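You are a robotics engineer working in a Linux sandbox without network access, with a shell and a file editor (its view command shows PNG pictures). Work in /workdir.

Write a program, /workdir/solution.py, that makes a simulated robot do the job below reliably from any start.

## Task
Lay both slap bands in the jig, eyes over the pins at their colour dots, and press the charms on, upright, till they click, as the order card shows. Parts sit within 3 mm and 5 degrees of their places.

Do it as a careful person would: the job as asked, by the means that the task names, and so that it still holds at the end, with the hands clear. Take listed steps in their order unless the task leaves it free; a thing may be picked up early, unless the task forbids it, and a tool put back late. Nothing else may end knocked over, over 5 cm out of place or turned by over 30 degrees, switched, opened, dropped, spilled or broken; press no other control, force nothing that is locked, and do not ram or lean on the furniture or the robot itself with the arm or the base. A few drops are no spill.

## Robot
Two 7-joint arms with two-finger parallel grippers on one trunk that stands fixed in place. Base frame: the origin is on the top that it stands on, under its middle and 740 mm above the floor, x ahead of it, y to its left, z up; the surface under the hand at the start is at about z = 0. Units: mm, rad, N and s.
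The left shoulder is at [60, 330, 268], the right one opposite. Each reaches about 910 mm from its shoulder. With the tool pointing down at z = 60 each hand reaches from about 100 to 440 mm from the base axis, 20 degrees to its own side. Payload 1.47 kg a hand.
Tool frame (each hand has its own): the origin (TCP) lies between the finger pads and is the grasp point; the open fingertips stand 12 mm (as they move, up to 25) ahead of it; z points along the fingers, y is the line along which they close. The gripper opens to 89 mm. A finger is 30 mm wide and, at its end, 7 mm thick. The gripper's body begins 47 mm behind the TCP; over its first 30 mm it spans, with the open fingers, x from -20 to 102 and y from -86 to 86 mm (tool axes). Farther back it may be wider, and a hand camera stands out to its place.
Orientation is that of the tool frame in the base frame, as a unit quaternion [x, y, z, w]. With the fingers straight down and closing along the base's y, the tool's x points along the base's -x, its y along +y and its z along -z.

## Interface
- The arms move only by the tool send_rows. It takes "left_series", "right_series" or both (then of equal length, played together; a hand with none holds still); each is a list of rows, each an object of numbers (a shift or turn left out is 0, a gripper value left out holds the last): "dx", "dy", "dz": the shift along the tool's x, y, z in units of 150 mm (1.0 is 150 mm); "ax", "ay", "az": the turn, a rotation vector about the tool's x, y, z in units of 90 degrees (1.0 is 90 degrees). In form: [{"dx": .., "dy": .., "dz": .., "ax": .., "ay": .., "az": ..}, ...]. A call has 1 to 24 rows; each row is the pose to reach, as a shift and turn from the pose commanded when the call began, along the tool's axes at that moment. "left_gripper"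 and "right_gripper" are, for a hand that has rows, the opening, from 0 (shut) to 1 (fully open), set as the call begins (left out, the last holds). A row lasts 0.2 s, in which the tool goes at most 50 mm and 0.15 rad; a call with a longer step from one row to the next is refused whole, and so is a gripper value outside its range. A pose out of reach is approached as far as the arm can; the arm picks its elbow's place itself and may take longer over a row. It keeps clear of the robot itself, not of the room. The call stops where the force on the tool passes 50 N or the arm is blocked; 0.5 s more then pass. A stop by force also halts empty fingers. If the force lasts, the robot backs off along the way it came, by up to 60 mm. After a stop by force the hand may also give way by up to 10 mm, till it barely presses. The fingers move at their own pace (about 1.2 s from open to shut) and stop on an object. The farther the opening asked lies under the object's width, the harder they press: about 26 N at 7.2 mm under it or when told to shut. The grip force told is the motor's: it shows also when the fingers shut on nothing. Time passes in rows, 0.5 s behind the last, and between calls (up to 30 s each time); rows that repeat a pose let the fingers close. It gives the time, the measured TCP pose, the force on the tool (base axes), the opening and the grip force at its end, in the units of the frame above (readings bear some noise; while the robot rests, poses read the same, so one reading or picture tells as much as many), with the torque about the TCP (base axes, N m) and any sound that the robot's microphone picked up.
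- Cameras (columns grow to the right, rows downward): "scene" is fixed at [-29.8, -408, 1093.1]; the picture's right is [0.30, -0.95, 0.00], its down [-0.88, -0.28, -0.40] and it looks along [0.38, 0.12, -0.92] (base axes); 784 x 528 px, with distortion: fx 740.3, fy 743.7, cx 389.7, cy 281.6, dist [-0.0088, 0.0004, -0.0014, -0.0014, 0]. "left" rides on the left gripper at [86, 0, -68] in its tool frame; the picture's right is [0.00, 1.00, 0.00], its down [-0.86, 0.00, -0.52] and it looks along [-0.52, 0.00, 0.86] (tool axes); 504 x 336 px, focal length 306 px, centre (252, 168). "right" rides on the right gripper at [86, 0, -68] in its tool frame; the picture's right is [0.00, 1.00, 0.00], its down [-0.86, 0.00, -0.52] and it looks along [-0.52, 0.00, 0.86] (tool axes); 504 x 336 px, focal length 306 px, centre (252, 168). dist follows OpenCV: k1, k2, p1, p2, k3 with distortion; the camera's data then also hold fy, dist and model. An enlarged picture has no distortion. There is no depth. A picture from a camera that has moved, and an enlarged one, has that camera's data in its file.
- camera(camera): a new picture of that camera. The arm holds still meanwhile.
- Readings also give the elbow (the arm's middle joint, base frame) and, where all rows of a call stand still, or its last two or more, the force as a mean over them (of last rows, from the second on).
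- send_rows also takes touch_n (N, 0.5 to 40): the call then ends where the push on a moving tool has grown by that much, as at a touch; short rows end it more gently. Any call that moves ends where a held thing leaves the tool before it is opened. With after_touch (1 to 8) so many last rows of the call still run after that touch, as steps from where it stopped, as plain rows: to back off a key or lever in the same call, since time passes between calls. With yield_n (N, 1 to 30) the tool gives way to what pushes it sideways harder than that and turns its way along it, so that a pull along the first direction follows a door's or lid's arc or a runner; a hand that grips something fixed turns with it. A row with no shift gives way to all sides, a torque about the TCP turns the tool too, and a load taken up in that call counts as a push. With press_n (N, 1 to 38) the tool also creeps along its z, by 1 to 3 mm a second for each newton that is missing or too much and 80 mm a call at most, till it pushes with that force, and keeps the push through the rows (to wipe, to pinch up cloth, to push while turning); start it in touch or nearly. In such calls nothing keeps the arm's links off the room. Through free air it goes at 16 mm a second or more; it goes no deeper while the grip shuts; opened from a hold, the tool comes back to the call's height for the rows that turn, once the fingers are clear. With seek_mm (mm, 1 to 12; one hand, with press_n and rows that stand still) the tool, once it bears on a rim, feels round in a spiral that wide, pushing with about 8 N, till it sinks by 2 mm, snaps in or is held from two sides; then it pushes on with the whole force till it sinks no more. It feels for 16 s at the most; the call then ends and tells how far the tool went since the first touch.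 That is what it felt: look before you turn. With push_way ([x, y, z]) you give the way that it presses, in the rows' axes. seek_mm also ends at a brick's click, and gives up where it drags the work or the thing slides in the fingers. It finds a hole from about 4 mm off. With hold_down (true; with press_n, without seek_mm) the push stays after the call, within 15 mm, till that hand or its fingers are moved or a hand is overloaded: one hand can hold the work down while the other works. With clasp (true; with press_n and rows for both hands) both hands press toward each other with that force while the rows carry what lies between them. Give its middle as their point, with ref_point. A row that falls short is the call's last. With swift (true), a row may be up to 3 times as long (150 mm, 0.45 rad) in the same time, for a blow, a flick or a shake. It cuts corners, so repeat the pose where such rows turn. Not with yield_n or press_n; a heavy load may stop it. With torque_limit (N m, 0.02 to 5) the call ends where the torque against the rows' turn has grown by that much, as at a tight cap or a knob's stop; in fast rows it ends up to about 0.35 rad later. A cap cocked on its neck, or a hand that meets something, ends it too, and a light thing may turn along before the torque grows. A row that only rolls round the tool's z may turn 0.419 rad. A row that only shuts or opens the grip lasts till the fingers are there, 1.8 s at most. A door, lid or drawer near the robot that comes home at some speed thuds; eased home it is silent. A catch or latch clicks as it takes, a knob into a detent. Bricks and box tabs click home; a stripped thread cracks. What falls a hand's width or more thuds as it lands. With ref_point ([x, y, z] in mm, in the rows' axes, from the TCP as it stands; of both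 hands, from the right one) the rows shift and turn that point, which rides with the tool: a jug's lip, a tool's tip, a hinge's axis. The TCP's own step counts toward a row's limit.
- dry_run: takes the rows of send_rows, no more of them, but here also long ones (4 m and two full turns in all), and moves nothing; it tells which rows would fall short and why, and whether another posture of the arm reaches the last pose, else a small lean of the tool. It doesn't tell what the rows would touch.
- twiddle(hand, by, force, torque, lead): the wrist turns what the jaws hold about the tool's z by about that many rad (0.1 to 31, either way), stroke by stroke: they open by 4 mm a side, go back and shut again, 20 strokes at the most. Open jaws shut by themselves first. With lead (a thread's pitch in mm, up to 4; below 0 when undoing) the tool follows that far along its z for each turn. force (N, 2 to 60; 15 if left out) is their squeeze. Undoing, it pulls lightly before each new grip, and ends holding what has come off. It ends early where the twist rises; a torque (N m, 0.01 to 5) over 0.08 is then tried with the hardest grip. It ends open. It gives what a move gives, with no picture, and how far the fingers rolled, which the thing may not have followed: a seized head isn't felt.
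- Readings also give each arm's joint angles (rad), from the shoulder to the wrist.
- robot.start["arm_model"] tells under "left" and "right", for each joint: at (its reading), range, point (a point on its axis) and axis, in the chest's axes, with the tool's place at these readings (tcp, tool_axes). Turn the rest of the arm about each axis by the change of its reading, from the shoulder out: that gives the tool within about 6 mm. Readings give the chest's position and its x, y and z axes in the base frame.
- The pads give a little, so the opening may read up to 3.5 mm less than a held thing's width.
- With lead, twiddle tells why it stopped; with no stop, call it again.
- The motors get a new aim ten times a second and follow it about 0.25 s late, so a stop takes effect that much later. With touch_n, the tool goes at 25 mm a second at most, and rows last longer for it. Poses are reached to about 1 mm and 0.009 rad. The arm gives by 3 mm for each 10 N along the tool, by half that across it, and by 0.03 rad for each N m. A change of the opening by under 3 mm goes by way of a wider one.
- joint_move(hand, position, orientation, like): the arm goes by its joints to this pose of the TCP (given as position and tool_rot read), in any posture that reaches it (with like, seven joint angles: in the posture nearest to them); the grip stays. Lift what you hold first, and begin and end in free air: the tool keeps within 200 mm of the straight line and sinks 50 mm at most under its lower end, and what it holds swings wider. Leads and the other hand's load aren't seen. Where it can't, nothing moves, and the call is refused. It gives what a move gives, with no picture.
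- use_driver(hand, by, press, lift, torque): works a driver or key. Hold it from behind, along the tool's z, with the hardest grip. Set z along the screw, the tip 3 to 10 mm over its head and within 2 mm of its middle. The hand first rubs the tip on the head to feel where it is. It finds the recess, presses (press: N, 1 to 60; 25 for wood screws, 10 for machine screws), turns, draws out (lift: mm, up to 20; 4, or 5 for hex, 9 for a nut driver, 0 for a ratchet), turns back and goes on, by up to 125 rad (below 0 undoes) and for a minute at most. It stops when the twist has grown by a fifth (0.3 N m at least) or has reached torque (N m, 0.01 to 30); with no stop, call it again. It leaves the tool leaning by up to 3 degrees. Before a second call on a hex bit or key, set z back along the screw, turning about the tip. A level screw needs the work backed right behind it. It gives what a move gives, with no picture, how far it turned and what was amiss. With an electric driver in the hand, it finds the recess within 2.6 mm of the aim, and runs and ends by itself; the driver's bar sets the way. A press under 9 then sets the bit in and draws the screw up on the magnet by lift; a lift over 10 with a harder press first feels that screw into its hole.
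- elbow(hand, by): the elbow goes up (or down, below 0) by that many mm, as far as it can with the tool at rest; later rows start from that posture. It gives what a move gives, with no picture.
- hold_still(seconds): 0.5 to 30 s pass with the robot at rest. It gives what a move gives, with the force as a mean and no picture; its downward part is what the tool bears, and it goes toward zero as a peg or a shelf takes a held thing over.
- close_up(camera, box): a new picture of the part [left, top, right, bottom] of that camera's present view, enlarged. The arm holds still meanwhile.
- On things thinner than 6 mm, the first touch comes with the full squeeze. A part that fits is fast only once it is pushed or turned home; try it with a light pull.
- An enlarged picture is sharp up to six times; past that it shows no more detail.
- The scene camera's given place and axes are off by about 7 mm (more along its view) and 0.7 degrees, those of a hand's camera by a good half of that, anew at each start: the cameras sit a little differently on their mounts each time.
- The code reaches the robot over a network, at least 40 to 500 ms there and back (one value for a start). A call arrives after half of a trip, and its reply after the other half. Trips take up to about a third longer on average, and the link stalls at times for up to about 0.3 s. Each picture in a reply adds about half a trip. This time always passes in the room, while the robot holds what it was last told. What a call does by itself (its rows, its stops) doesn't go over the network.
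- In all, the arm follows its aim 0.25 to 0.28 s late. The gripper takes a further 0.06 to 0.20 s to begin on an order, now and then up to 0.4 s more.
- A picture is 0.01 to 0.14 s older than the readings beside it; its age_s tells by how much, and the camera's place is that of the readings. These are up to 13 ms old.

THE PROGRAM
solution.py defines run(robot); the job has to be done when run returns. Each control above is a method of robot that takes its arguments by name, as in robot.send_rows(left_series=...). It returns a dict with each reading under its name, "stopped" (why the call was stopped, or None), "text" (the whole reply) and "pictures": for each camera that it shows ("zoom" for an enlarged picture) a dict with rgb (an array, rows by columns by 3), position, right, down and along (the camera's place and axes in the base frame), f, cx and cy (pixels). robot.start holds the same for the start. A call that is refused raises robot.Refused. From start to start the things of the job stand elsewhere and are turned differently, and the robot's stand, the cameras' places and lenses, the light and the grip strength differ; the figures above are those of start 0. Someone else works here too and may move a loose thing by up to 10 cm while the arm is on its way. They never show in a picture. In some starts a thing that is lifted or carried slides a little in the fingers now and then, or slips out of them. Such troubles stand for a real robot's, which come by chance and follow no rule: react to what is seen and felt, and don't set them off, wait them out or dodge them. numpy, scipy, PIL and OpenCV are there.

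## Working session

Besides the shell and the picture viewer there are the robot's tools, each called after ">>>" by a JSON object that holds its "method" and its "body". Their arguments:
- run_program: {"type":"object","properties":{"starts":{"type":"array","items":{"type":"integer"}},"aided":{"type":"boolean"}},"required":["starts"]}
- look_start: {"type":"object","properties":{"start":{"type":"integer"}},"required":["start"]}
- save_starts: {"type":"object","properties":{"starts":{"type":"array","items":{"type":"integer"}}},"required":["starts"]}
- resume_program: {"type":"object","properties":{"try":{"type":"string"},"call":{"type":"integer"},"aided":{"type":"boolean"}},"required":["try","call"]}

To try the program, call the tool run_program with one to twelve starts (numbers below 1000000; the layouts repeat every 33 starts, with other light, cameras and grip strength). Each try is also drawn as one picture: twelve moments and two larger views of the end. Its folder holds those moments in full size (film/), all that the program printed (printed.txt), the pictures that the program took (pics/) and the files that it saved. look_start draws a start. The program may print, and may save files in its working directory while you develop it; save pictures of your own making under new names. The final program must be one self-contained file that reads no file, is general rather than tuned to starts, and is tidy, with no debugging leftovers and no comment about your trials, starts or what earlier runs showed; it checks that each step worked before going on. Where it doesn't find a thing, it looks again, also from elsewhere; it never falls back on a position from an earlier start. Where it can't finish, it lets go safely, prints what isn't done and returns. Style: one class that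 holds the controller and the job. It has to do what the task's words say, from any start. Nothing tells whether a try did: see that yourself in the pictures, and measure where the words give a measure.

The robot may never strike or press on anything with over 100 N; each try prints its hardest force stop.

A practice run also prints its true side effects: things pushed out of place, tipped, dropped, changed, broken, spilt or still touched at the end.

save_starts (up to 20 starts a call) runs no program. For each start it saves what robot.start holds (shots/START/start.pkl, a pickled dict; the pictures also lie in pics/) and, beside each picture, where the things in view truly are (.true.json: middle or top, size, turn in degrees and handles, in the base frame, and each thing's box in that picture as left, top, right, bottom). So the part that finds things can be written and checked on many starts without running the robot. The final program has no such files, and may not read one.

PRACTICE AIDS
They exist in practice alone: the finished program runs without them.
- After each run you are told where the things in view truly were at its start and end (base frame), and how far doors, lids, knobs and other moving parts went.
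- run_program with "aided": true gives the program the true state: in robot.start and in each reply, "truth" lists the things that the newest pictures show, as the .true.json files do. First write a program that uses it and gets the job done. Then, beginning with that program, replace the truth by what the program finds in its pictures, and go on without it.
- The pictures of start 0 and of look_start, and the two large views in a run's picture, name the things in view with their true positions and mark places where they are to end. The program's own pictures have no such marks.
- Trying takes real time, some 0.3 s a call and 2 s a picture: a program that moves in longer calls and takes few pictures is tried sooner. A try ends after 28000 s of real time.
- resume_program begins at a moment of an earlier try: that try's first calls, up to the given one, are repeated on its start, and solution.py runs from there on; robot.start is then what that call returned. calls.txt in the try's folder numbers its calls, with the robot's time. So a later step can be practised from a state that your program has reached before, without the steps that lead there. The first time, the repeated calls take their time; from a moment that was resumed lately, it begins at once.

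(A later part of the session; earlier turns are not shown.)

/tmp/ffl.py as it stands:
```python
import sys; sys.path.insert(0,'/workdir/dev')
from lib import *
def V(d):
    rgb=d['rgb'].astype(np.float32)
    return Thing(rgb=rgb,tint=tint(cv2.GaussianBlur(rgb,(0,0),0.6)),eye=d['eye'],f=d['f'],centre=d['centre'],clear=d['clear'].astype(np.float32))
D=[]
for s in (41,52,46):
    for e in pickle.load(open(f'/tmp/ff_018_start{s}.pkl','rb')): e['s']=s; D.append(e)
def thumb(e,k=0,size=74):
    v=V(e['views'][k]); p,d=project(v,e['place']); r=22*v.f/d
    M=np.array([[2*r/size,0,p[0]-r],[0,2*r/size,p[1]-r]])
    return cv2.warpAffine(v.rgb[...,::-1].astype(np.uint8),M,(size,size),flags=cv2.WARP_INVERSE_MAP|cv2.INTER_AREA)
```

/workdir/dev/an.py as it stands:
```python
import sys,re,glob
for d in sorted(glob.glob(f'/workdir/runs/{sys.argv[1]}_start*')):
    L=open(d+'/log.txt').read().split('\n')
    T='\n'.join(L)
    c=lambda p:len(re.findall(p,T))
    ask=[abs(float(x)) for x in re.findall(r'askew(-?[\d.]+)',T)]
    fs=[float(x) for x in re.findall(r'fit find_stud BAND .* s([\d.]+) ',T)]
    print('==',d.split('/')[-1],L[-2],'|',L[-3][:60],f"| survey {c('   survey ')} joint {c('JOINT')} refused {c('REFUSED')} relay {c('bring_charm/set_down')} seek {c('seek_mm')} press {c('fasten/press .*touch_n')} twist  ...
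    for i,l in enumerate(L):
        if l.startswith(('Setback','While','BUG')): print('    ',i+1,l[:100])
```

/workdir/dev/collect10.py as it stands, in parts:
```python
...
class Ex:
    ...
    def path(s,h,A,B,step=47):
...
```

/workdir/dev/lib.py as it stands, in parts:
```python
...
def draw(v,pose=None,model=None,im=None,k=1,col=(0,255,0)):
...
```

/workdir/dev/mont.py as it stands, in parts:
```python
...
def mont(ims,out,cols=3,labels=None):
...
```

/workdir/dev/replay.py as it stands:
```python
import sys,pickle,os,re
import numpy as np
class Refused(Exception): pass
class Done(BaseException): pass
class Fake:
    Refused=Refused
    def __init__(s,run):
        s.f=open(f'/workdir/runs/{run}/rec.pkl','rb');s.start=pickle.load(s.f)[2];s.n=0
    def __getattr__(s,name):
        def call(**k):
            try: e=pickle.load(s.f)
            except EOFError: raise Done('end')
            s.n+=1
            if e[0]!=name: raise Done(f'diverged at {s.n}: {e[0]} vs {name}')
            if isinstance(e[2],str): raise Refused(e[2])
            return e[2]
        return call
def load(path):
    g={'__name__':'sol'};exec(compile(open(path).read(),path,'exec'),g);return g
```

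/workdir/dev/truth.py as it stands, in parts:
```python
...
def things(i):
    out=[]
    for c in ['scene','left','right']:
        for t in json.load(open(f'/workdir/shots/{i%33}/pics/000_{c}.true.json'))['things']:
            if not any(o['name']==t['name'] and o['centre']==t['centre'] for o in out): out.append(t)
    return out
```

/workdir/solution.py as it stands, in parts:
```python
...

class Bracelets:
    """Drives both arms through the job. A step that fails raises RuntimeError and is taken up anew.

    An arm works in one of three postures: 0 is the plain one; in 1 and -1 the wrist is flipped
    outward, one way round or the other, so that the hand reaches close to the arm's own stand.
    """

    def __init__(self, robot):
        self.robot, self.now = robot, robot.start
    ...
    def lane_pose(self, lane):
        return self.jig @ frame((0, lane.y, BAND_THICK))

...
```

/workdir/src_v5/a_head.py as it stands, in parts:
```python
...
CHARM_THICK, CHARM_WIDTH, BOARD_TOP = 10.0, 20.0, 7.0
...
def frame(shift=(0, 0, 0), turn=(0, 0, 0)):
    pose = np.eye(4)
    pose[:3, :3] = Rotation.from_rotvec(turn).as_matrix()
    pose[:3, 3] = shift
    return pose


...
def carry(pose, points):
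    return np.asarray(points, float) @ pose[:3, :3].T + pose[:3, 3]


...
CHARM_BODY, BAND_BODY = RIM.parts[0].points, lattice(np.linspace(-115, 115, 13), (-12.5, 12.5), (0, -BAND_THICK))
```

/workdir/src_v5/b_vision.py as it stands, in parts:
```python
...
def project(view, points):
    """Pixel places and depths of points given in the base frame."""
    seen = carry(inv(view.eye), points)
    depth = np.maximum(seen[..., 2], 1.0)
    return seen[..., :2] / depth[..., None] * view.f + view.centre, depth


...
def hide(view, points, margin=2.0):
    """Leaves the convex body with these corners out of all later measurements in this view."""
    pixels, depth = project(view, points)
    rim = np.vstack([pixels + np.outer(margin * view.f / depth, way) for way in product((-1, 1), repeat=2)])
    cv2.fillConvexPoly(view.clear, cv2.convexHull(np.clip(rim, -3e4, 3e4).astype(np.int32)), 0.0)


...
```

>>> {"method": "run_program", "body": {"starts": [8,12,15,20,22,25,26,29]}}

```text
start 8: the program ran to its end; ended at 881 s after 639 calls; force stops 0; side effects: none; picture: runs/021_start8/film.png
truly, at the start (base frame, mm): band jig middle [303.0, 226.0, 14.0], turned -179.0 degrees; slap band middle [172.0, 459.0, 18.0], turned -83.0 degrees; slap band middle [141.0, -15.0, 18.0], turned -72.0 degrees; heart charm middle [544.0, -184.0, 5.0], turned 9.0 degrees; letter m charm middle [366.0, 674.0, 12.0], turned -180.0 degrees; letter a charm middle [522.0, -11.0, 5.0], turned 38.0 degrees; letter m charm middle [435.0, 577.0, 5.0], turned 98.0 degrees; letter a charm middle [355.0, -151.0, 12.0], turned -151.0 degrees; letter n charm middle [441.0, 376.0, 5.0], turned -50.0 degrees; heart charm middle [442.0, -7.0, 5.0], turned -125.0 degrees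; star charm middle [291.0, 526.0, 10.0], turned 169.0 degrees; letter b charm middle [225.0, -155.0, 5.0], turned -178.0 degrees; letter r charm middle [449.0, 486.0, 5.0], turned -145.0 degrees; letter a charm middle [282.0, -34.0, 5.0], turned 45.0 degrees; letter v charm middle [326.0, 602.0, 12.0], turned -64.0 degrees; letter o charm middle [307.0, 34.0, 12.0], turned 172.0 degrees
truly, at the end (base frame, mm): band jig middle [304.0, 227.0, 14.0], turned -179.0 degrees; slap band middle [175.0, 460.0, 18.0], turned -83.0 degrees; slap band middle [305.0, 262.0, 22.0], turned -179.0 degrees; heart charm middle [544.0, -184.0, 5.0], turned 9.0 degrees; letter m charm middle [366.0, 674.0, 12.0], turned -180.0 degrees; letter a charm middle [522.0, -11.0, 5.0], turned 38.0 degrees; letter m charm middle [435.0, 577.0, 5.0], turned 98.0 degrees; letter a charm middle [355.0, -151.0, 12.0], turned -151.0 degrees; letter n charm middle [441.0, 376.0, 5.0], turned -50.0 degrees; heart charm middle [442.0, -7.0, 5.0], turned -125.0 degrees; star charm middle [213.0, 261.0, 28.0], turned -179.0 degrees; letter b charm middle [353.0, 263.0, 28.0], turned -179.0 degrees; letter r charm middle [325.0, 263.0, 28.0], turned -179.0 degrees; letter a charm middle [297.0, 262.0, 28.0], turned -180.0 degrees; letter v charm middle [269.0, 262.0, 28.0], turned -178.0 degrees; letter o charm middle [241.0, 262.0, 28.0], turned -178.0 degrees
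ing is not in the fingers
Setback: the thing is not in the fingers
Setback: the thing is not in the fingers
Setback: the thing is not in the fingers
Setback: the thing is not in the fingers
Setback: the thing is not in the fingers
Setback: the thing is not in the fingers
Setback: the thing is not in the fingers
Setback: the fingers came down on something
Setback: the fingers came down on something
Not done: band 1, charm 1 of band 1, charm 2 of band 1, charm 3 of band 1, charm 4 of band 1, charm 5 of band 1, charm 6 of band 1, charm 7 of band 1
real 1406 sim 880.6

start 12: the program ran to its end; ended at 1249 s after 775 calls; force stops 0; side effects: none; picture: runs/021_start12/film.png
truly, at the start (base frame, mm): band jig middle [303.0, -250.0, 14.0], turned -90.0 degrees; slap band middle [180.0, 30.0, 18.0], turned -108.0 degrees; slap band middle [141.0, -526.0, 18.0], turned -116.0 degrees; heart charm middle [478.0, -561.0, 5.0], turned 149.0 degrees; letter m charm middle [453.0, 161.0, 12.0], turned 26.0 degrees; letter a charm middle [523.0, -525.0, 5.0], turned 95.0 degrees; letter m charm middle [490.0, 126.0, 12.0], turned -80.0 degrees; letter a charm middle [297.0, -615.0, 12.0], turned -159.0 degrees; letter n charm middle [468.0, -115.0, 5.0], turned -20.0 degrees; heart charm middle [366.0, -520.0, 12.0], turned -60.0 degrees; star charm middle [370.0, 54.0, 9.0], turned 90.0 degrees; letter b charm middle [196.0, -719.0, 5.0], turned -116.0 degrees; letter r charm middle [484.0, 44.0, 12.0], turned -88.0 degrees; letter a charm middle [309.0, -568.0, 12.0], turned -72.0 degrees; letter v charm middle [386.0, 137.0, 9.0], turned 89.0 degrees; letter o charm middle [239.0, -540.0, 5.0], turned -53.0 degrees
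truly, at the end (base frame, mm): band jig middle [301.0, -259.0, 14.0], turned -91.0 degrees; slap band middle [337.0, -260.0, 22.0], turned -91.0 degrees; slap band middle [265.0, -258.0, 22.0], turned -91.0 degrees; heart charm middle [336.0, -352.0, 28.0], turned -90.0 degrees; letter m charm middle [396.0, -229.0, 10.0], turned 112.0 degrees; letter a charm middle [337.0, -240.0, 28.0], turned -92.0 degrees; letter m charm middle [338.0, -212.0, 28.0], turned -91.0 degrees; letter a charm middle [265.0, -266.0, 28.0], turned -92.0 degrees; letter n charm middle [336.0, -324.0, 28.0], turned -92.0 degrees; heart charm middle [338.0, -184.0, 28.0], turned -91.0 degrees; star charm middle [266.0, -182.0, 28.0], turned -19.0 degrees; letter b charm middle [266.0, -210.0, 28.0], turned -91.0 degrees; letter r charm middle [265.0, -238.0, 28.0], turned -91.0 degrees; letter a charm middle [337.0, -296.0, 28.0], turned -91.0 degrees; letter v charm middle [265.0, -294.0, 28.0], turned -91.0 degrees; letter o charm middle [264.0, -322.0, 28.0], turned 90.0 degrees
Setback: the thing is not in the fingers
Setback: the band did not go down over its pin
While recovering: RuntimeError('the thing slipped out of the fingers')
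Both bands are laid and all charms are on.
real 2094 sim 1248.6

start 15: the program ran to its end; ended at 1269 s after 892 calls; force stops 0; side effects: none; picture: runs/021_start15/film.png
truly, at the start (base frame, mm): band jig middle [302.0, 220.0, 14.0], turned -163.0 degrees; slap band middle [213.0, 502.0, 18.0], turned -95.0 degrees; slap band middle [168.0, -48.0, 18.0], turned -113.0 degrees; heart charm middle [506.0, -226.0, 5.0], turned 159.0 degrees; letter m charm middle [304.0, 662.0, 5.0], turned 175.0 degrees; letter a charm middle [440.0, -79.0, 5.0], turned -144.0 degrees; letter m charm middle [407.0, 533.0, 12.0], turned -2.0 degrees; letter a charm middle [345.0, -102.0, 12.0], turned -61.0 degrees; letter n charm middle [475.0, 376.0, 5.0], turned 28.0 degrees; heart charm middle [377.0, 8.0, 12.0], turned -45.0 degrees; star charm middle [325.0, 500.0, 12.0], turned -59.0 degrees; letter b charm middle [259.0, -276.0, 5.0], turned 40.0 degrees; letter r charm middle [479.0, 477.0, 5.0], turned 115.0 degrees; letter a charm middle [334.0, -53.0, 12.0], turned -57.0 degrees; letter v charm middle [289.0, 569.0, 9.0], turned 118.0 degrees; letter o charm middle [284.0, -34.0, 5.0], turned 134.0 degrees
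truly, at the end (base frame, mm): band jig middle [302.0, 220.0, 14.0], turned -163.0 degrees; slap band middle [247.0, 84.0, 2.0], turned -172.0 degrees; slap band middle [291.0, 254.0, 22.0], turned -163.0 degrees; heart charm middle [156.0, 71.0, 8.0], turned -171.0 degrees; letter m charm middle [295.0, 91.0, 8.0], turned -172.0 degrees; letter a charm middle [284.0, 252.0, 28.0], turned -165.0 degrees; letter m charm middle [239.0, 83.0, 8.0], turned -172.0 degrees; letter a charm middle [211.0, 79.0, 8.0], turned -173.0 degrees; letter n charm middle [184.0, 75.0, 8.0], turned 8.0 degrees; heart charm middle [322.0, 94.0, 8.0], turned -173.0 degrees; star charm middle [364.0, 275.0, 28.0], turned -92.0 degrees; letter b charm middle [337.0, 267.0, 28.0], turned -164.0 degrees; letter r charm middle [311.0, 260.0, 28.0], turned -163.0 degrees; letter a charm middle [267.0, 87.0, 8.0], turned -172.0 degrees; letter v charm middle [257.0, 244.0, 28.0], turned -163.0 degrees; letter o charm middle [230.0, 236.0, 28.0], turned -163.0 degrees
Setback: the band did not go down over its pin
Setback: a band was not found
Setback: a band was not found
Setback: a band was not found
Setback: a band was not found
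Setback: a band was not found
Setback: a band was not found
Setback: a band was not found
Setback: a band was not found
Setback: a band was not found
Not done: band 1, band 2
real 2090 sim 1268.5

start 20: the program ran to its end; ended at 942 s after 686 calls; force stops 0; side effects: none; picture: runs/021_start20/film.png
truly, at the start (base frame, mm): band jig middle [278.0, -119.0, 14.0], turned 168.0 degrees; slap band middle [133.0, 149.0, 18.0], turned -91.0 degrees; slap band middle [175.0, -436.0, 18.0], turned -85.0 degrees; heart charm middle [551.0, -568.0, 5.0], turned -19.0 degrees; letter a charm middle [443.0, -517.0, 5.0], turned -164.0 degrees; letter m charm middle [540.0, 220.0, 5.0], turned 22.0 degrees; letter a charm middle [317.0, -419.0, 12.0], turned -73.0 degrees; letter n charm middle [385.0, 38.0, 12.0], turned 40.0 degrees; heart charm middle [435.0, -386.0, 5.0], turned -11.0 degrees; star charm middle [312.0, 135.0, 12.0], turned -62.0 degrees; letter b charm middle [390.0, -608.0, 5.0], turned -60.0 degrees; letter r charm middle [491.0, 31.0, 5.0], turned 123.0 degrees; letter a charm middle [317.0, -369.0, 12.0], turned -70.0 degrees; letter v charm middle [316.0, 187.0, 12.0], turned -68.0 degrees; letter o charm middle [330.0, -303.0, 12.0], turned -90.0 degrees; star charm middle [316.0, 70.0, 12.0], turned 40.0 degrees
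truly, at the end (base frame, mm): band jig middle [267.0, -116.0, 14.0], turned 166.0 degrees; slap band middle [453.0, 66.0, 2.0], turned 86.0 degrees; slap band middle [275.0, -81.0, 22.0], turned 166.0 degrees; heart charm middle [459.0, 158.0, 8.0], turned 86.0 degrees; letter m charm middle [454.0, 74.0, 8.0], turned 87.0 degrees; letter a charm middle [455.0, 102.0, 8.0], turned 86.0 degrees; letter m charm middle [450.0, 18.0, 8.0], turned 86.0 degrees; letter a charm middle [452.0, 46.0, 8.0], turned 85.0 degrees; letter n charm middle [457.0, 130.0, 8.0], turned -93.0 degrees; heart charm middle [448.0, -10.0, 8.0], turned 86.0 degrees; star charm middle [186.0, -59.0, 28.0], turned -49.0 degrees; letter b charm middle [322.0, -92.0, 28.0], turned 166.0 degrees; letter r charm middle [295.0, -85.0, 28.0], turned 167.0 degrees; letter a charm middle [268.0, -79.0, 28.0], turned 168.0 degrees; letter v charm middle [240.0, -72.0, 28.0], turned 168.0 degrees; letter o charm middle [213.0, -66.0, 28.0], turned -13.0 degrees
Setback: the band did not go down over its pin
Setback: a band was not found
Setback: a band was not found
Setback: a band was not found
Setback: a band was not found
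Not done: band 1
real 1672 sim 942.0

start 22: the program ran to its end; ended at 860 s after 671 calls; force stops 0; side effects: none; picture: runs/021_start22/film.png
truly, at the start (base frame, mm): band jig middle [276.0, -181.0, 14.0], turned -8.0 degrees; slap band middle [168.0, 70.0, 18.0], turned -79.0 degrees; slap band middle [119.0, -514.0, 18.0], turned -104.0 degrees; heart charm middle [519.0, -559.0, 5.0], turned -102.0 degrees; letter m charm middle [471.0, 193.0, 5.0], turned -163.0 degrees; letter a charm middle [473.0, -578.0, 5.0], turned 167.0 degrees; letter m charm middle [373.0, 125.0, 12.0], turned 70.0 degrees; letter a charm middle [317.0, -640.0, 12.0], turned -72.0 degrees; letter n charm middle [455.0, -70.0, 5.0], turned -137.0 degrees; heart charm middle [308.0, -429.0, 5.0], turned -68.0 degrees; star charm middle [325.0, 50.0, 12.0], turned -59.0 degrees; letter b charm middle [317.0, -691.0, 12.0], turned -129.0 degrees; letter r charm middle [451.0, 101.0, 5.0], turned 25.0 degrees; letter a charm middle [307.0, -567.0, 12.0], turned 151.0 degrees; letter v charm middle [255.0, 86.0, 5.0], turned -178.0 degrees; letter o charm middle [212.0, -434.0, 5.0], turned -26.0 degrees
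truly, at the end (base frame, mm): band jig middle [276.0, -181.0, 14.0], turned -8.0 degrees; slap band middle [281.0, -145.0, 22.0], turned -8.0 degrees; slap band middle [271.0, -217.0, 22.0], turned -8.0 degrees; heart charm middle [372.0, -157.0, 28.0], turned -7.0 degrees; letter m charm middle [289.0, -146.0, 28.0], turned -7.0 degrees; letter a charm middle [317.0, -150.0, 28.0], turned -8.0 degrees; letter m charm middle [233.0, -139.0, 28.0], turned -7.0 degrees; letter a charm middle [279.0, -218.0, 28.0], turned -8.0 degrees; letter n charm middle [344.0, -153.0, 28.0], turned 172.0 degrees; heart charm middle [206.0, -135.0, 28.0], turned -8.0 degrees; star charm middle [362.0, -229.0, 28.0], turned -79.0 degrees; letter b charm middle [223.0, -210.0, 28.0], turned -7.0 degrees; letter r charm middle [251.0, -214.0, 28.0], turned -8.0 degrees; letter a charm middle [261.0, -142.0, 28.0], turned -9.0 degrees; letter v charm middle [306.0, -221.0, 28.0], turned -8.0 degrees; letter o charm middle [334.0, -225.0, 28.0], turned -7.0 degrees
Setback: the band is no longer where it was seen
Both bands are laid and all charms are on.
real 1515 sim 860.3

start 25: the program ran to its end; ended at 888 s after 640 calls; force stops 0; side effects: none; picture: runs/021_start25/film.png
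truly, at the start (base frame, mm): band jig middle [253.0, -141.0, 14.0], turned 166.0 degrees; slap band middle [191.0, 163.0, 18.0], turned -109.0 degrees; slap band middle [163.0, -457.0, 18.0], turned -100.0 degrees; heart charm middle [501.0, -570.0, 5.0], turned 22.0 degrees; letter m charm middle [405.0, 316.0, 5.0], turned -12.0 degrees; letter a charm middle [509.0, -501.0, 5.0], turned 159.0 degrees; letter m charm middle [408.0, 203.0, 12.0], turned -71.0 degrees; letter a charm middle [326.0, -501.0, 12.0], turned -72.0 degrees; letter n charm middle [440.0, 29.0, 5.0], turned 48.0 degrees; heart charm middle [473.0, -390.0, 5.0], turned 60.0 degrees; star charm middle [287.0, 116.0, 8.0], turned -63.0 degrees; letter b charm middle [226.0, -609.0, 5.0], turned -92.0 degrees; letter r charm middle [399.0, 143.0, 12.0], turned 50.0 degrees; letter a charm middle [325.0, -450.0, 12.0], turned -68.0 degrees; letter v charm middle [340.0, 232.0, 12.0], turned -165.0 degrees; letter o charm middle [290.0, -400.0, 9.0], turned 133.0 degrees
truly, at the end (base frame, mm): band jig middle [253.0, -141.0, 14.0], turned 166.0 degrees; slap band middle [245.0, -176.0, 22.0], turned 166.0 degrees; slap band middle [262.0, -107.0, 22.0], turned 166.0 degrees; heart charm middle [319.0, -194.0, 28.0], turned 165.0 degrees; letter m charm middle [292.0, -188.0, 28.0], turned 166.0 degrees; letter a charm middle [210.0, -167.0, 28.0], turned 166.0 degrees; letter m charm middle [237.0, -174.0, 28.0], turned 167.0 degrees; letter a charm middle [265.0, -181.0, 28.0], turned 165.0 degrees; letter n charm middle [183.0, -161.0, 28.0], turned -14.0 degrees; heart charm middle [156.0, -154.0, 28.0], turned 168.0 degrees; star charm middle [173.0, -85.0, 28.0], turned 94.0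 degrees; letter b charm middle [309.0, -118.0, 28.0], turned 166.0 degrees; letter r charm middle [281.0, -111.0, 28.0], turned 167.0 degrees; letter a charm middle [254.0, -105.0, 28.0], turned 167.0 degrees; letter v charm middle [227.0, -98.0, 28.0], turned 164.0 degrees; letter o charm middle [200.0, -91.0, 28.0], turned 167.0 degrees

Both bands are laid and all charms are on.
real 1534 sim 888.3

start 26: the program ran to its end; ended at 862 s after 662 calls; force stops 0; side effects: none; picture: runs/021_start26/film.png
truly, at the start (base frame, mm): band jig middle [315.0, 259.0, 14.0], turned 17.0 degrees; slap band middle [156.0, 526.0, 18.0], turned -79.0 degrees; slap band middle [138.0, -19.0, 18.0], turned -81.0 degrees; heart charm middle [429.0, -170.0, 9.0], turned 144.0 degrees; letter m charm middle [504.0, 573.0, 5.0], turned 101.0 degrees; letter a charm middle [403.0, -126.0, 12.0], turned 141.0 degrees; letter m charm middle [410.0, 611.0, 12.0], turned 92.0 degrees; letter a charm middle [348.0, -140.0, 12.0], turned -119.0 degrees; letter n charm middle [524.0, 443.0, 5.0], turned 14.0 degrees; heart charm middle [507.0, 36.0, 5.0], turned 49.0 degrees; star charm middle [296.0, 554.0, 12.0], turned 5.0 degrees; letter b charm middle [266.0, -232.0, 5.0], turned 63.0 degrees; letter r charm middle [377.0, 548.0, 12.0], turned -50.0 degrees; letter a charm middle [319.0, -44.0, 12.0], turned 34.0 degrees; letter v charm middle [295.0, 625.0, 9.0], turned -3.0 degrees; letter o charm middle [345.0, -1.0, 12.0], turned -6.0 degrees
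truly, at the end (base frame, mm): band jig middle [315.0, 259.0, 14.0], turned 17.0 degrees; slap band middle [305.0, 294.0, 22.0], turned 17.0 degrees; slap band middle [325.0, 225.0, 22.0], turned 17.0 degrees; heart charm middle [393.0, 321.0, 28.0], turned 16.0 degrees; letter m charm middle [313.0, 296.0, 28.0], turned 17.0 degrees; letter a charm middle [286.0, 288.0, 28.0], turned 16.0 degrees; letter m charm middle [259.0, 280.0, 28.0], turned 17.0 degrees; letter a charm middle [339.0, 304.0, 28.0], turned 17.0 degrees; letter n charm middle [366.0, 312.0, 28.0], turned 16.0 degrees; heart charm middle [232.0, 272.0, 28.0], turned 16.0 degrees; star charm middle [413.0, 251.0, 28.0], turned -56.0 degrees; letter b charm middle [279.0, 211.0, 28.0], turned 17.0 degrees; letter r charm middle [306.0, 219.0, 28.0], turned 16.0 degrees; letter a charm middle [332.0, 227.0, 28.0], turned 17.0 degrees; letter v charm middle [359.0, 235.0, 28.0], turned 17.0 degrees; letter o charm middle [386.0, 243.0, 28.0], turned 18.0 degrees

Both bands are laid and all charms are on.
real 1510 sim 862.2

start 29: the program ran to its end; ended at 813 s after 563 calls; force stops 0; side effects: none; picture: runs/021_start29/film.png
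truly, at the start (base frame, mm): band jig middle [266.0, -176.0, 14.0], turned 0.0 degrees; slap band middle [135.0, 57.0, 18.0], turned -105.0 degrees; slap band middle [147.0, -536.0, 18.0], turned -89.0 degrees; heart charm middle [458.0, -608.0, 5.0], turned 1.0 degrees; letter m charm middle [408.0, 198.0, 5.0], turned -60.0 degrees; letter a charm middle [397.0, -633.0, 12.0], turned 16.0 degrees; letter m charm middle [502.0, 76.0, 5.0], turned -65.0 degrees; letter a charm middle [327.0, -630.0, 12.0], turned -89.0 degrees; letter n charm middle [453.0, -147.0, 5.0], turned 95.0 degrees; heart charm middle [469.0, -508.0, 5.0], turned 28.0 degrees; star charm middle [317.0, 42.0, 12.0], turned -56.0 degrees; letter b charm middle [349.0, -667.0, 12.0], turned 50.0 degrees; letter r charm middle [436.0, 60.0, 5.0], turned -86.0 degrees; letter a charm middle [293.0, -555.0, 12.0], turned 143.0 degrees; letter v charm middle [293.0, 90.0, 12.0], turned 154.0 degrees; letter o charm middle [319.0, -507.0, 12.0], turned -46.0 degrees
truly, at the end (base frame, mm): band jig middle [266.0, -176.0, 14.0], turned 0.0 degrees; slap band middle [266.0, -140.0, 22.0], turned 0.0 degrees; slap band middle [266.0, -212.0, 22.0], turned 0.0 degrees; heart charm middle [358.0, -141.0, 28.0], turned 2.0 degrees; letter m charm middle [218.0, -140.0, 28.0], turned 0.0 degrees; letter a charm middle [274.0, -212.0, 28.0], turned 1.0 degrees; letter m charm middle [274.0, -140.0, 28.0], turned 0.0 degrees; letter a charm middle [302.0, -140.0, 28.0], turned 1.0 degrees; letter n charm middle [330.0, -141.0, 28.0], turned -2.0 degrees; heart charm middle [190.0, -140.0, 28.0], turned 0.0 degrees; star charm middle [358.0, -212.0, 28.0], turned -72.0 degrees; letter b charm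 middle [218.0, -212.0, 28.0], turned 1.0 degrees; letter r charm middle [246.0, -212.0, 28.0], turned 0.0 degrees; letter a charm middle [246.0, -140.0, 28.0], turned -1.0 degrees; letter v charm middle [302.0, -212.0, 28.0], turned 1.0 degrees; letter o charm middle [330.0, -212.0, 28.0], turned -3.0 degrees

Both bands are laid and all charms are on.
real 1382 sim 812.4
```

```bash
cd /workdir; python3 dev/an.py 021 2>&1 | cut -c1-200 | head -70; grep -n -m1 -B14 -A3 "not in the fingers" runs/021_start8/log.txt | cut -c1-220
```

```text
== 021_start12 real 2094 sim 1248.6 | Both bands are laid and all charms are on. | survey 2 joint 6 refused 0 relay 1 seek 14 press 2 twist 1 bandtry 15 chkF 3 pop 1 minstud 0.65
     361 Setback: the thing is not in the fingers
     906 Setback: the band did not go down over its pin
     909 While recovering: RuntimeError('the thing slipped out of the fingers')
== 021_start15 real 2090 sim 1268.5 | Not done: band 1, band 2 | survey 20 joint 6 refused 0 relay 2 seek 6 press 3 twist 1 bandtry 7 chkF 2 pop 0 minstud 0.67
     882 Setback: the band did not go down over its pin
     922 Setback: a band was not found
     946 Setback: a band was not found
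     974 Setback: a band was not found
     998 Setback: a band was not found
     1044 Setback: a band was not found
     1068 Setback: a band was not found
     1096 Setback: a band was not found
     1120 Setback: a band was not found
     1148 Setback: a band was not found
== 021_start20 real 1672 sim 942.0 | Not done: band 1 | survey 10 joint 5 refused 0 relay 0 seek 9 press 0 twist 0 bandtry 7 chkF 1 pop 0 minstud 0.74
     760 Setback: the band did not go down over its pin
     802 Setback: a band was not found
     826 Setback: a band was not found
     854 Setback: a band was not found
     878 Setback: a band was not found
== 021_start22 real 1515 sim 860.3 | Both bands are laid and all charms are on. | survey 2 joint 9 refused 0 relay 1 seek 4 press 7 twist 3 bandtry 2 chkF 0 pop 0 minstud 0.68
     102 Setback: the band is no longer where it was seen
== 021_start25 real 1534 sim 888.3 | Both bands are laid and all charms are on. | survey 2 joint 6 refused 0 relay 3 seek 6 press 3 twist 2 bandtry 4 chkF 0 pop 0 minstud 0.67
== 021_start26 real 1510 sim 862.2 | Both bands are laid and all charms are on. | survey 2 joint 5 refused 0 relay 4 seek 3 press 4 twist 0 bandtry 3 chkF 1 pop 0 minstud 0.73
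== 021_start29 real 1382 sim 812.4 | Both bands are laid and all charms are on. | survey 2 joint 3 refused 1 relay 1 seek 6 press 3 twist 2 bandtry 2 chkF 0 pop 0 minstud 0.79
== 021_start8 real 1406 sim 880.6 | Not done: band 1, charm 1 of band 1, charm 2 of band 1, char | survey 2 joint 25 refused 0 relay 3 seek 6 press 1 twist 1 bandtry 2 chkF 0 pop 0 minstud 0.75
     84 Setback: the thing is not in the fingers
     102 Setback: the thing is not in the fingers
     119 Setback: the thing is not in the fingers
     136 Setback: the thing is not in the fingers
     152 Setback: the thing is not in the fingers
     168 Setback: the thing is not in the fingers
     188 Setback: the thing is not in the fingers
     365 Setback: the thing is not in the fingers
     398 Setback: the fingers came down on something
     587 Setback: the fingers came down on something
70-#83 t120.8 use/park R20 [239.3, -577.3, 278.8] F[0.6, -0.7, 0.3] w89.1  
71-#84 t122.7 use/park R6 [114.0, -723.0, 293.2] F[-0.1, 0.6, 0.2] w89.1  
72-#86 t127.1 find_band/look_down_on L19 [188.5, 461.7, 247.9] F[-0.6, 0.0, -0.4] w88.7 {'gripper': 1.0} 
73-#87 pic find_band/look_down_on left [0, 0, 504, 336]
74-   find_band 172.9 459.2 20.3 y-82.94 t1.7 cpu0.7
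75-#89 t129.0 travel/take_posture L4 [298.9, 496.5, 222.3] F[0.0, -0.5, -0.7] w88.7  
76-#90 t136.0 JOINT hover/travel/take_posture left like[-0.0, -0.3, -0.5, 2.4, 3.0, -0.9, -2.1] got[0.1, -0.1, -0.7, 2.2, 3.1, -1.1, -2.2] 
77-#92 t137.7 hover/travel L5 [172.7, 458.0, 120.8] F[0.6, 0.6, 0.2] w36.2 {'gripper': 0.4} 
78-#93 pic _run_code/lay_band left [0, 0, 504, 336]
79-   fit lay_band BAND 173.0 460.3 21.2 y-82.98 t0.3 d[-1.   0.2  1. ] s1.00 [1.0, 0.0, 1.0, 1.0, 1.0, 1.0, 1.0, 1.0, 1.0]
80-#94 t139.2 lay_band/take L4 [172.5, 461.8, 58.9] F[0.6, -0.3, 0.3] w36.2 {'gripper': 0.4} 
81-#95 t141.1 lay_band/take L6 [174.3, 461.7, 43.5] F[-0.1, 0.0, 0.4] w36.2 {'touch_n': 5.0} 
82-#96 t142.5 take/grip L1 [174.7, 462.1, 44.1] F[0.2, -0.2, 3.1] w17.4 {'gripper': 0.19} 
83-#97 t143.7 take/grip L1 [173.8, 462.1, 43.4] F[-0.5, 0.0, 0.3] w36.2 {'gripper': 0.4} 
84:Setback: the thing is not in the fingers
85-#98 t144.9 recover/rise L3 [174.5, 462.3, 99.6] F[1.7, -0.8, 1.2] w36.2  
86-#100 t146.9 look_down_on/take_posture L5 [297.3, 496.4, 220.1] F[-1.0, -0.3, -0.5] w36.2  
87-#101 t153.0 JOINT find_band/look_down_on/take_posture left like[-0.6, -0.3, -0.0, 2.4, 0.0, 0.9, 2.6] got[-0.8, -0.6, 0.2, 2.6, 0.1, 1.2, 2.5] 
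```

```bash
cd /workdir; cat dev/truth.py | head -20; cat > /tmp/t8.py <<'E'
import sys,re,glob,numpy as np
sys.path.insert(0,'/workdir/dev')
from truth import things
for f in sorted(glob.glob('/workdir/runs/021_*/log.txt')):
    s=int(f.split('start')[1].split('/')[0]);T=things(s%33);L=open(f).read().split('\n');o=[]
    if s==8: print(T[:2] if isinstance(T,list) else list(T.items())[:2])
    for a,b in zip(L,L[1:]):
        if 'measure_charm' in a and b.startswith('   charm'):
            w=b.split();p=np.array(list(map(float,w[2:5])))
            o.append(f"{p[2]:.1f}"+('t' if float(w[6][1:])>11 else ''))
    print(s,*o)
    print('   band',[l.split()[5] for l in L if 'fit lay_band' in l],[l.split()[3] for l in L if l.startswith('   find_band')], [l.split('seat')[1] for l in L if ' seat ' in l])
E
python3 /tmp/t8.py | cut -c1-330
```

```text
import json,numpy as np
def things(i):
    out=[]
    for c in ['scene','left','right']:
        for t in json.load(open(f'/workdir/shots/{i%33}/pics/000_{c}.true.json'))['things']:
            if not any(o['name']==t['name'] and o['centre']==t['centre'] for o in out): out.append(t)
    return out
12 16.5 9.5 14.8t 11.4 9.4 17.6 15.0t 9.6 18.2 17.3 10.5 10.3 18.5 16.6 17.2 9.8
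   band ['19.5', '20.1', '25.1', '24.2', '4.3', '24.1'] ['18.7', '19.0', '4.3'] [' -2.5 -5.8 -8.3 y-0.07 t0.3', ' 1.8 0.6 -6.7 y-0.02 t0.6']
15 17.3 16.4 9.5 9.7 18.1 18.8 18.8 11.6 10.4 10.2 9.3 16.8 9.8 18.3 15.1t 10.6 10.8
   band ['20.4', '20.7', '24.3'] ['19.7', '19.1'] [' -5.7 -0.1 -1.6 y-0.08 t0.2', ' -2.8 2.7 -4.7 y-0.35 t0.2']
20 17.5 17.7 17.5 18.2 17.0 9.4 18.8 11.1 18.6 10.7 9.7 10.5 10.7 11.1
   band ['20.4', '20.6', '24.4'] ['20.6', '19.0'] [' -3.5 -1.3 -1.5 y0.29 t0.3', ' -1.3 3.0 4.7 y0.11 t0.4']
22 17.1 18.3 9.8 9.1 17.0 10.7 16.9 9.4 10.2 11.5 9.1 18.7 11.2 11.1 18.5
   band ['18.9', '17.0', '20.0'] ['18.9', '10.1', '18.7'] [' 0.9 2.0 3.8 y0.24 t0.2', ' 1.9 2.3 -0.6 y0.13 t0.1']
25 11.1 10.6 11.8 9.2 17.3 14.5t 8.6 17.8 18.1 19.2 9.7 11.3t 9.9 18.6 18.6 10.6 9.9 10.5
   band ['19.6', '20.3'] ['20.3', '19.2'] [' -5.8 1.9 7.2 y0.17 t0.2', ' -2.2 0.7 1.8 y-0.00 t0.1']
26 10.4 10.6 17.5 17.3 10.6 18.0 18.1 19.1 17.5 16.8 8.9 16.6 16.5 14.1t 10.0 10.0 15.6t 10.6 9.1
   band ['19.2', '20.5', '24.7'] ['18.1', '18.9'] [' 4.1 -0.5 -5.8 y-0.27 t0.4', ' -1.4 -0.6 10.8 y-0.14 t0.5']
29 16.0 18.3 8.3 8.0 15.7 17.5 8.4 8.8 8.6 16.7 17.4 10.4 18.0 10.2 18.2
   band ['19.4', '20.0'] ['18.9', '18.3'] [' -1.6 0.9 -1.4 y-0.04 t0.2', ' -2.3 1.3 -8.3 y0.09 t0.2']
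[{'name': 'band jig', 'centre': [303.0, 226.0, 14.0], 'size': [280.0, 150.0, 28.0], 'yaw': -179.0, 'tilt': 0, 'foot_top_z': [0.0, 28.0], 'box': [329, 276, 480, 344]}, {'name': 'slap band', 'centre': [172.0, 459.0, 18.0], 'size': [230.0, 25.0, 3.0], 'yaw': -83.0, 'tilt': 0, 'foot_top_z': [16.0, 19.0], 'box': [453, 353, 474, 453]}
8 16.9 16.6 4.5t 8.8 7.8 7.9 8.8 17.3 17.0 11.9 10.2 10.4 9.9 16.7 17.1 19.8 11.0
   band ['21.2', '21.4', '21.3', '21.4', '21.5', '21.4', '21.2', '20.8'] ['20.3', '20.3', '19.9', '20.2', '20.3', '20.0', '19.0', '18.7'] [' -2.1 0.1 0.4 y0.05 t0.4', ' 2.5 -6.1 -11.2 y0.15 t0.3']
```

```bash
cd /workdir; for s in 15 20 12 26; do echo "--- $s"; grep -n -B9 "check_band False" runs/021_start$s/log.txt | grep -E "fit|check_band" | cut -c1-190; done
```

```text
--- 15
819-#607 pic check_band/look_down_on left [0, 0, 504, 336]
820-   fit follow_jig JIG 302.1 219.9 20.3 y-163.52 t0.0 d[-0.4  0.4  0.3] s0.69 [0.3, 0.7, 0.9, 0.7, 0.7, 0.6, 0.8]
821-   fit check_band BAND 312.4 186.2 23.2 y-163.65 t0.0 d[-0.3 -0.8  0.2] s0.78 [0.9, 0.7, 0.0, 0.0, 0.0, 0.0, 0.0, 0.0, 0.0]
822-#609 t891.0 check_band/look_down_on L20 [312.0, 187.4, 156.2] F[0.2, 0.4, -0.3] w88.4 {'gripper': 1.0} 
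823-#610 t892.4 check_band/look_down_on L3 [311.7, 187.9, 156.1] F[0.2, 0.7, -0.4] w88.4 {'gripper': 1.0} 
824-#611 pic check_band/look_down_on left [0, 0, 504, 336]
825-   fit follow_jig JIG 302.1 220.5 20.4 y-163.48 t0.1 d[-0.2 -0.6  0.4] s0.78 [0.8, 0.9, 0.8, 0.7, 0.6, 0.8, 0.0]
826-   fit check_band BAND 312.5 185.8 23.2 y-163.48 t0.0 d[-0.   0.2  0.2] s0.66 [0.9, 0.4, 0.0, 0.0, 0.0, 0.0, 0.0, 0.0, 0.0]
827-   fit check_band BAND 312.5 186.1 24.1 y-163.55 t0.5 d[-0.2 -0.1  1.1] s0.81 [0.9, 0.7, 0.0, 0.0, 0.0, 0.0, 0.0, 0.0, 0.0]
828:   check_band False cpu0.4
1002-#759 pic check_band/look_down_on left [0, 0, 504, 336]
1003-   fit follow_jig JIG 302.2 219.3 20.6 y-163.46 t0.0 d[0.3 0.8 0.6] s0.73 [0.5, 0.6, 0.9, 0.0, 1.0, 0.6, 0.7]
1004-   fit check_band BAND 291.6 253.9 23.2 y-163.45 t0.0 d[ 0.3 -0.1  0.2] s0.83 [0.9, 0.8, 0.0, 0.0, 0.0, 0.0, 0.0, 0.0, 0.0]
1005-#761 t1104.4 check_band/look_down_on L20 [291.1, 256.5, 155.7] F[-0.2, 0.8, 0.1] w88.4 {'gripper': 1.0} 
1006-#762 t1105.8 check_band/look_down_on L3 [290.7, 256.4, 155.9] F[0.5, -0.1, 0.2] w88.8 {'gripper': 1.0} 
1007-#763 pic check_band/look_down_on left [0, 0, 504, 336]
1008-   fit follow_jig JIG 302.0 220.0 20.4 y-163.54 t0.0 d[ 0.1 -0.7  0.4] s0.68 [0.4, 0.6, 0.9, 1.0, 0.7, 0.7, 0.7]
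1009-   fit check_band BAND 291.5 253.8 23.2 y-163.42 t0.0 d[0.5 0.6 0.2] s0.68 [0.9, 0.4, 0.0, 0.0, 0.0, 0.0, 0.0, 0.0, 0.0]
1010-   fit check_band BAND 291.5 253.8 23.7 y-163.42 t0.3 d[0.4 0.6 0.7] s0.55 [1.0, 0.1, 0.0, 0.0, 0.0, 0.0, 0.0, 0.0, 0.0]
1011:   check_band False cpu0.5
--- 20
697-#525 pic check_band/look_down_on left [0, 0, 504, 336]
698-   fit follow_jig JIG 276.5 -119.8 20.3 y166.72 t0.0 d[1.  0.3 0.3] s0.69 [0.3, 0.6, 1.0, 0.6, 0.8, 0.7, 0.8]
699-   fit check_band BAND 268.5 -155.0 23.2 y166.80 t0.0 d[-0.3  0.1  0.2] s0.78 [0.9, 0.7, 0.0, 0.0, 0.0, 0.0, 0.0, 0.0, 0.0]
700-#527 t714.4 check_band/look_down_on L20 [269.8, -152.2, 156.4] F[-0.6, -0.3, 0.3] w88.6 {'gripper': 1.0} 
701-#528 t715.7 check_band/look_down_on L3 [269.9, -152.1, 156.2] F[1.0, -0.1, -0.1] w88.6 {'gripper': 1.0} 
702-#529 pic check_band/look_down_on left [0, 0, 504, 336]
703-   fit follow_jig JIG 277.8 -119.7 20.6 y166.84 t0.0 d[-1.2 -0.4  0.6] s0.70 [0.7, 0.7, 0.7, 0.7, 0.6, 0.7, 0.0]
704-   fit check_band BAND 269.6 -155.7 23.2 y166.87 t0.0 d[-0.2  0.9  0.2] s0.73 [0.9, 0.6, 0.0, 0.0, 0.0, 0.0, 0.0, 0.0, 0.0]
705-   fit check_band BAND 268.4 -155.2 23.9 y166.80 t0.2 d[1.1 0.7 0.9] s0.62 [0.9, 0.3, 0.0, 0.0, 0.0, 0.0, 0.0, 0.0, 0.0]
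706:   check_band False cpu0.5
--- 12
791-#594 pic check_band/look_down_on right [0, 0, 504, 336]
792-   fit follow_jig JIG 302.4 -250.3 20.2 y-89.80 t0.0 d[ 1.  -1.2  0.2] s0.79 [0.8, 0.8, 0.9, 0.7, 0.9, 0.6, 0.8]
793-   fit check_band BAND 338.3 -250.4 23.1 y-90.06 t0.0 d[ 0.2 -0.1  0.1] s0.62 [0.8, 0.4, 0.0, 0.0, 0.0, 0.0, 0.0, 0.0, 0.0]
794-#596 t930.3 check_band/look_down_on R20 [336.6, -250.5, 155.3] F[1.1, -0.4, 1.1] w88.3 {'gripper': 1.0} 
795-#597 t931.8 check_band/look_down_on R3 [335.6, -250.8, 155.6] F[-1.0, 1.0, -0.3] w88.3 {'gripper': 1.0} 
796-#598 pic check_band/look_down_on right [0, 0, 504, 336]
797-   fit follow_jig JIG 302.5 -250.5 20.6 y-89.82 t0.1 d[0.3 0.1 0.6] s0.87 [1.0, 0.7, 1.0, 0.9, 0.9, 0.8, 0.8]
798-   fit check_band BAND 339.9 -251.6 23.2 y-89.97 t0.0 d[1.2 1.3 0.2] s0.68 [0.9, 0.5, 0.0, 0.0, 0.0, 0.0, 0.0, 0.0, 0.0]
799-   fit check_band BAND 339.1 -250.6 24.9 y-90.00 t0.6 d[0.2 0.6 1.9] s0.82 [0.9, 0.7, 0.0, 0.0, 0.0, 0.0, 0.0, 0.0, 0.0]
800:   check_band False cpu0.5
844-#631 pic check_band/look_down_on right [0, 0, 504, 336]
845-   fit follow_jig JIG 303.5 -252.7 20.1 y-89.60 t0.0 d[2.9 0.8 0.1] s0.79 [0.8, 0.9, 0.9, 0.7, 0.8, 0.6, 0.7]
846-   fit check_band BAND 338.7 -252.7 23.2 y-89.63 t0.0 d[ 0.2 -0.8  0.2] s0.66 [0.9, 0.4, 0.0, 0.0, 0.0, 0.0, 0.0, 0.0, 0.0]
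847-#633 t992.1 check_band/look_down_on R20 [336.8, -251.7, 156.3] F[0.1, -0.6, 0.3] w89.0 {'gripper': 1.0} 
848-#634 t993.5 check_band/look_down_on R3 [336.0, -253.2, 156.7] F[-0.3, -0.4, 0.5] w89.0 {'gripper': 1.0} 
849-#635 pic check_band/look_down_on right [0, 0, 504, 336]
850-   fit follow_jig JIG 303.3 -252.9 20.3 y-89.59 t0.1 d[ 0.2 -0.2  0.3] s0.84 [1.0, 0.7, 1.0, 0.9, 0.7, 0.8, 0.8]
851-   fit check_band BAND 339.7 -252.0 23.2 y-89.36 t0.0 d[-0.6  0.4  0.2] s0.67 [0.8, 0.5, 0.0, 0.0, 0.0, 0.0, 0.0, 0.0, 0.0]
852-   fit check_band BAND 339.2 -251.9 24.4 y-89.56 t0.9 d[-0.8 -0.1  1.4] s0.80 [0.9, 0.7, 0.0, 0.0, 0.0, 0.0, 0.0, 0.0, 0.0]
853:   check_band False cpu0.4
966-#723 pic check_band/look_down_on right [0, 0, 504, 336]
967-   fit follow_jig JIG 300.7 -256.1 20.4 y-90.25 t0.1 d[ 4.  -2.   0.4] s0.78 [0.8, 0.8, 0.9, 0.8, 0.8, 0.6, 0.8]
968-   fit check_band BAND 336.3 -257.3 23.2 y-90.27 t0.0 d[ 1.  -0.5  0.2] s0.65 [0.9, 0.4, 0.0, 0.0, 0.0, 0.0, 0.0, 0.0, 0.0]
969-#725 t1155.0 check_band/look_down_on R20 [335.1, -256.2, 156.1] F[0.4, -0.3, 0.6] w88.8 {'gripper': 1.0} 
970-#726 t1156.5 check_band/look_down_on R3 [334.1, -256.5, 155.5] F[-0.3, 0.5, -0.5] w88.8 {'gripper': 1.0} 
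971-#727 pic check_band/look_down_on right [0, 0, 504, 336]
972-   fit follow_jig JIG 300.7 -256.4 20.5 y-90.27 t0.1 d[ 0.3 -0.   0.5] s0.87 [1.0, 0.8, 1.0, 0.8, 0.9, 0.8, 0.9]
973-   fit check_band BAND 337.2 -257.2 23.2 y-90.27 t0.0 d[0.6 0.5 0.2] s0.86 [1.0, 0.8, 0.0, 0.0, 0.0, 0.0, 0.0, 0.0, 0.0]
974-   fit check_band BAND 336.6 -256.8 24.4 y-90.28 t3.1 d[ 0.2 -0.1  1.4] s0.80 [1.0, 0.6, 0.0, 0.0, 0.0, 0.0, 0.0, 0.0, 0.0]
975:   check_band False cpu0.5
--- 26
826-#624 pic check_band/look_down_on right [0, 0, 504, 336]
827-   fit follow_jig JIG 315.1 259.6 20.6 y17.01 t0.0 d[0.5 0.1 0.6] s0.60 [0.1, 0.6, 0.9, 0.6, 0.7, 0.7, 0.6]
828-   fit check_band BAND 304.1 293.9 23.2 y17.00 t0.0 d[-0.5 -0.   0.2] s0.83 [0.9, 0.8, 0.0, 0.0, 0.0, 0.0, 0.0, 0.0, 0.0]
829-#626 t812.5 check_band/look_down_on R20 [305.4, 291.4, 157.4] F[-0.6, 0.2, -0.2] w88.9 {'gripper': 1.0} 
830-#627 t813.7 check_band/look_down_on R3 [306.5, 291.1, 157.2] F[-0.2, 0.7, 0.5] w88.9 {'gripper': 1.0} 
831-#628 pic check_band/look_down_on right [0, 0, 504, 336]
832-   fit follow_jig JIG 315.0 258.8 20.4 y16.89 t0.1 d[-0.4 -0.8  0.4] s0.70 [0.5, 0.7, 1.0, 0.6, 0.7, 0.7, 0.0]
833-   fit check_band BAND 304.3 294.2 23.2 y16.90 t0.0 d[0.1 1.  0.2] s0.79 [0.9, 0.7, 0.0, 0.0, 0.0, 0.0, 0.0, 0.0, 0.0]
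834-   fit check_band BAND 304.4 294.2 23.8 y16.94 t1.0 d[0.2 0.9 0.8] s0.60 [1.0, 0.2, 0.0, 0.0, 0.0, 0.0, 0.0, 0.0, 0.0]
835:   check_band False cpu0.4
```

```bash
cd /workdir; cat > /tmp/dbg.py <<'E'
import sys; sys.path.insert(0,'/workdir/dev')
from replay import *
def replay(run,sol,setup):
    g=load(sol); os.makedirs('/tmp/rp_'+run,exist_ok=True); os.chdir('/tmp/rp_'+run); F=Fake(run)
    class Rec(g['_Rec']):
        def __init__(s,robot): s.r=robot;s.start=robot.start;s.Refused=Refused;s.f=open('/dev/null','wb');s.n=0
    g['_Rec']=Rec; so=sys.stdout; setup(g,F)
    try: g['run'](F)
    except Done as x: print(x,file=so)
    sys.stdout=so; return g
def pack(v): return dict(rgb=v.rgb.astype(np.uint8),eye=v.eye,f=v.f,centre=v.centre,clear=v.clear.astype(np.uint8))
E
cat > /tmp/col2.py <<'E'
from dbg import *
run=sys.argv[1];out=[]
def setup(g,F):
    B=g['Bracelets'];old=B.laid_band
    def laid_band(self,view,lane):
        r=old(self,view,lane)
        if 'check_band' in g['_who'](3): out.append(dict(n=F.n,view=pack(view),lane=self.lane_pose(lane),jig=self.jig,colour=lane.colour,charms=[s.x for s in self.slots if s.charm and s.lane is lane],pose=r.pose,matched=r.matched,score=r.score))
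        return r
    B.laid_band=laid_band
    old2=B.lay_band
    def lay_band(self,lane):
        if self.reviewed: raise Done('review')
        return old2(self,lane)
    B.lay_band=lay_band
replay(run,'/tmp/sol21.py',setup)
pickle.dump(out,open(f'/tmp/cb_{run}.pkl','wb'))
for e in out: print(run,e['n'],len(e['charms']),round(e['score'],2),[(e['matched'][:,0]*s>111).sum() for s in (1,-1)])
E
cp solution.py /tmp/sol21.py; cd /tmp; (python3 col2.py 021_start15; python3 col2.py 021_start26) & (python3 col2.py 021_start20; python3 col2.py 021_start12); wait
```

```text
review
021_start20 93 0 0.77 [np.int64(7), np.int64(15)]
021_start20 97 0 0.66 [np.int64(3), np.int64(9)]
021_start20 135 0 0.85 [np.int64(11), np.int64(15)]
021_start20 139 0 0.82 [np.int64(12), np.int64(12)]
021_start20 525 7 0.78 [np.int64(0), np.int64(15)]
021_start20 529 7 0.73 [np.int64(0), np.int64(14)]
review
021_start15 110 0 0.74 [np.int64(11), np.int64(7)]
021_start15 114 0 0.68 [np.int64(6), np.int64(6)]
021_start15 137 0 0.86 [np.int64(12), np.int64(14)]
021_start15 141 0 0.85 [np.int64(12), np.int64(15)]
021_start15 607 7 0.78 [np.int64(1), np.int64(14)]
021_start15 611 7 0.66 [np.int64(1), np.int64(15)]
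review
021_start12 106 0 0.5 [np.int64(5), np.int64(8)]
021_start12 110 0 0.76 [np.int64(11), np.int64(14)]
021_start12 137 0 0.84 [np.int64(13), np.int64(14)]
021_start12 141 0 0.9 [np.int64(13), np.int64(14)]
021_start12 594 7 0.62 [np.int64(2), np.int64(9)]
021_start12 598 7 0.68 [np.int64(10), np.int64(2)]
review
021_start26 105 0 0.8 [np.int64(12), np.int64(9)]
021_start26 109 0 0.8 [np.int64(4), np.int64(9)]
021_start26 130 0 0.88 [np.int64(12), np.int64(11)]
021_start26 134 0 0.91 [np.int64(12), np.int64(15)]
021_start26 624 7 0.83 [np.int64(1), np.int64(14)]
021_start26 628 7 0.79 [np.int64(5), np.int64(15)]
```

```bash
cat > /tmp/t9.py <<'E'
from ffl import *
ims=[]
for s,ks in ((20,(1,4)),(15,(4,)),(12,(5,))):
    L=pickle.load(open(f'/tmp/cb_021_start{s}.pkl','rb'))
    for k in ks:
        e=L[k];v=V(e['view'])
        for x in e['charms']: hide(v,carry(e['lane']@frame((x,0,CHARM_THICK)),CHARM_BODY),1.0)
        im=draw(v,k=2)
        for x,y in (project(v,carry(e['pose'],e['matched']))[0]+.5)*2: cv2.circle(im,(int(x),int(y)),1,(0,255,0),-1)
        ims.append(im[100:420,100:900])
mont(ims,'/workdir/v/a.png',2)
E
cd /tmp; python3 t9.py
```

```text
(no output)
```

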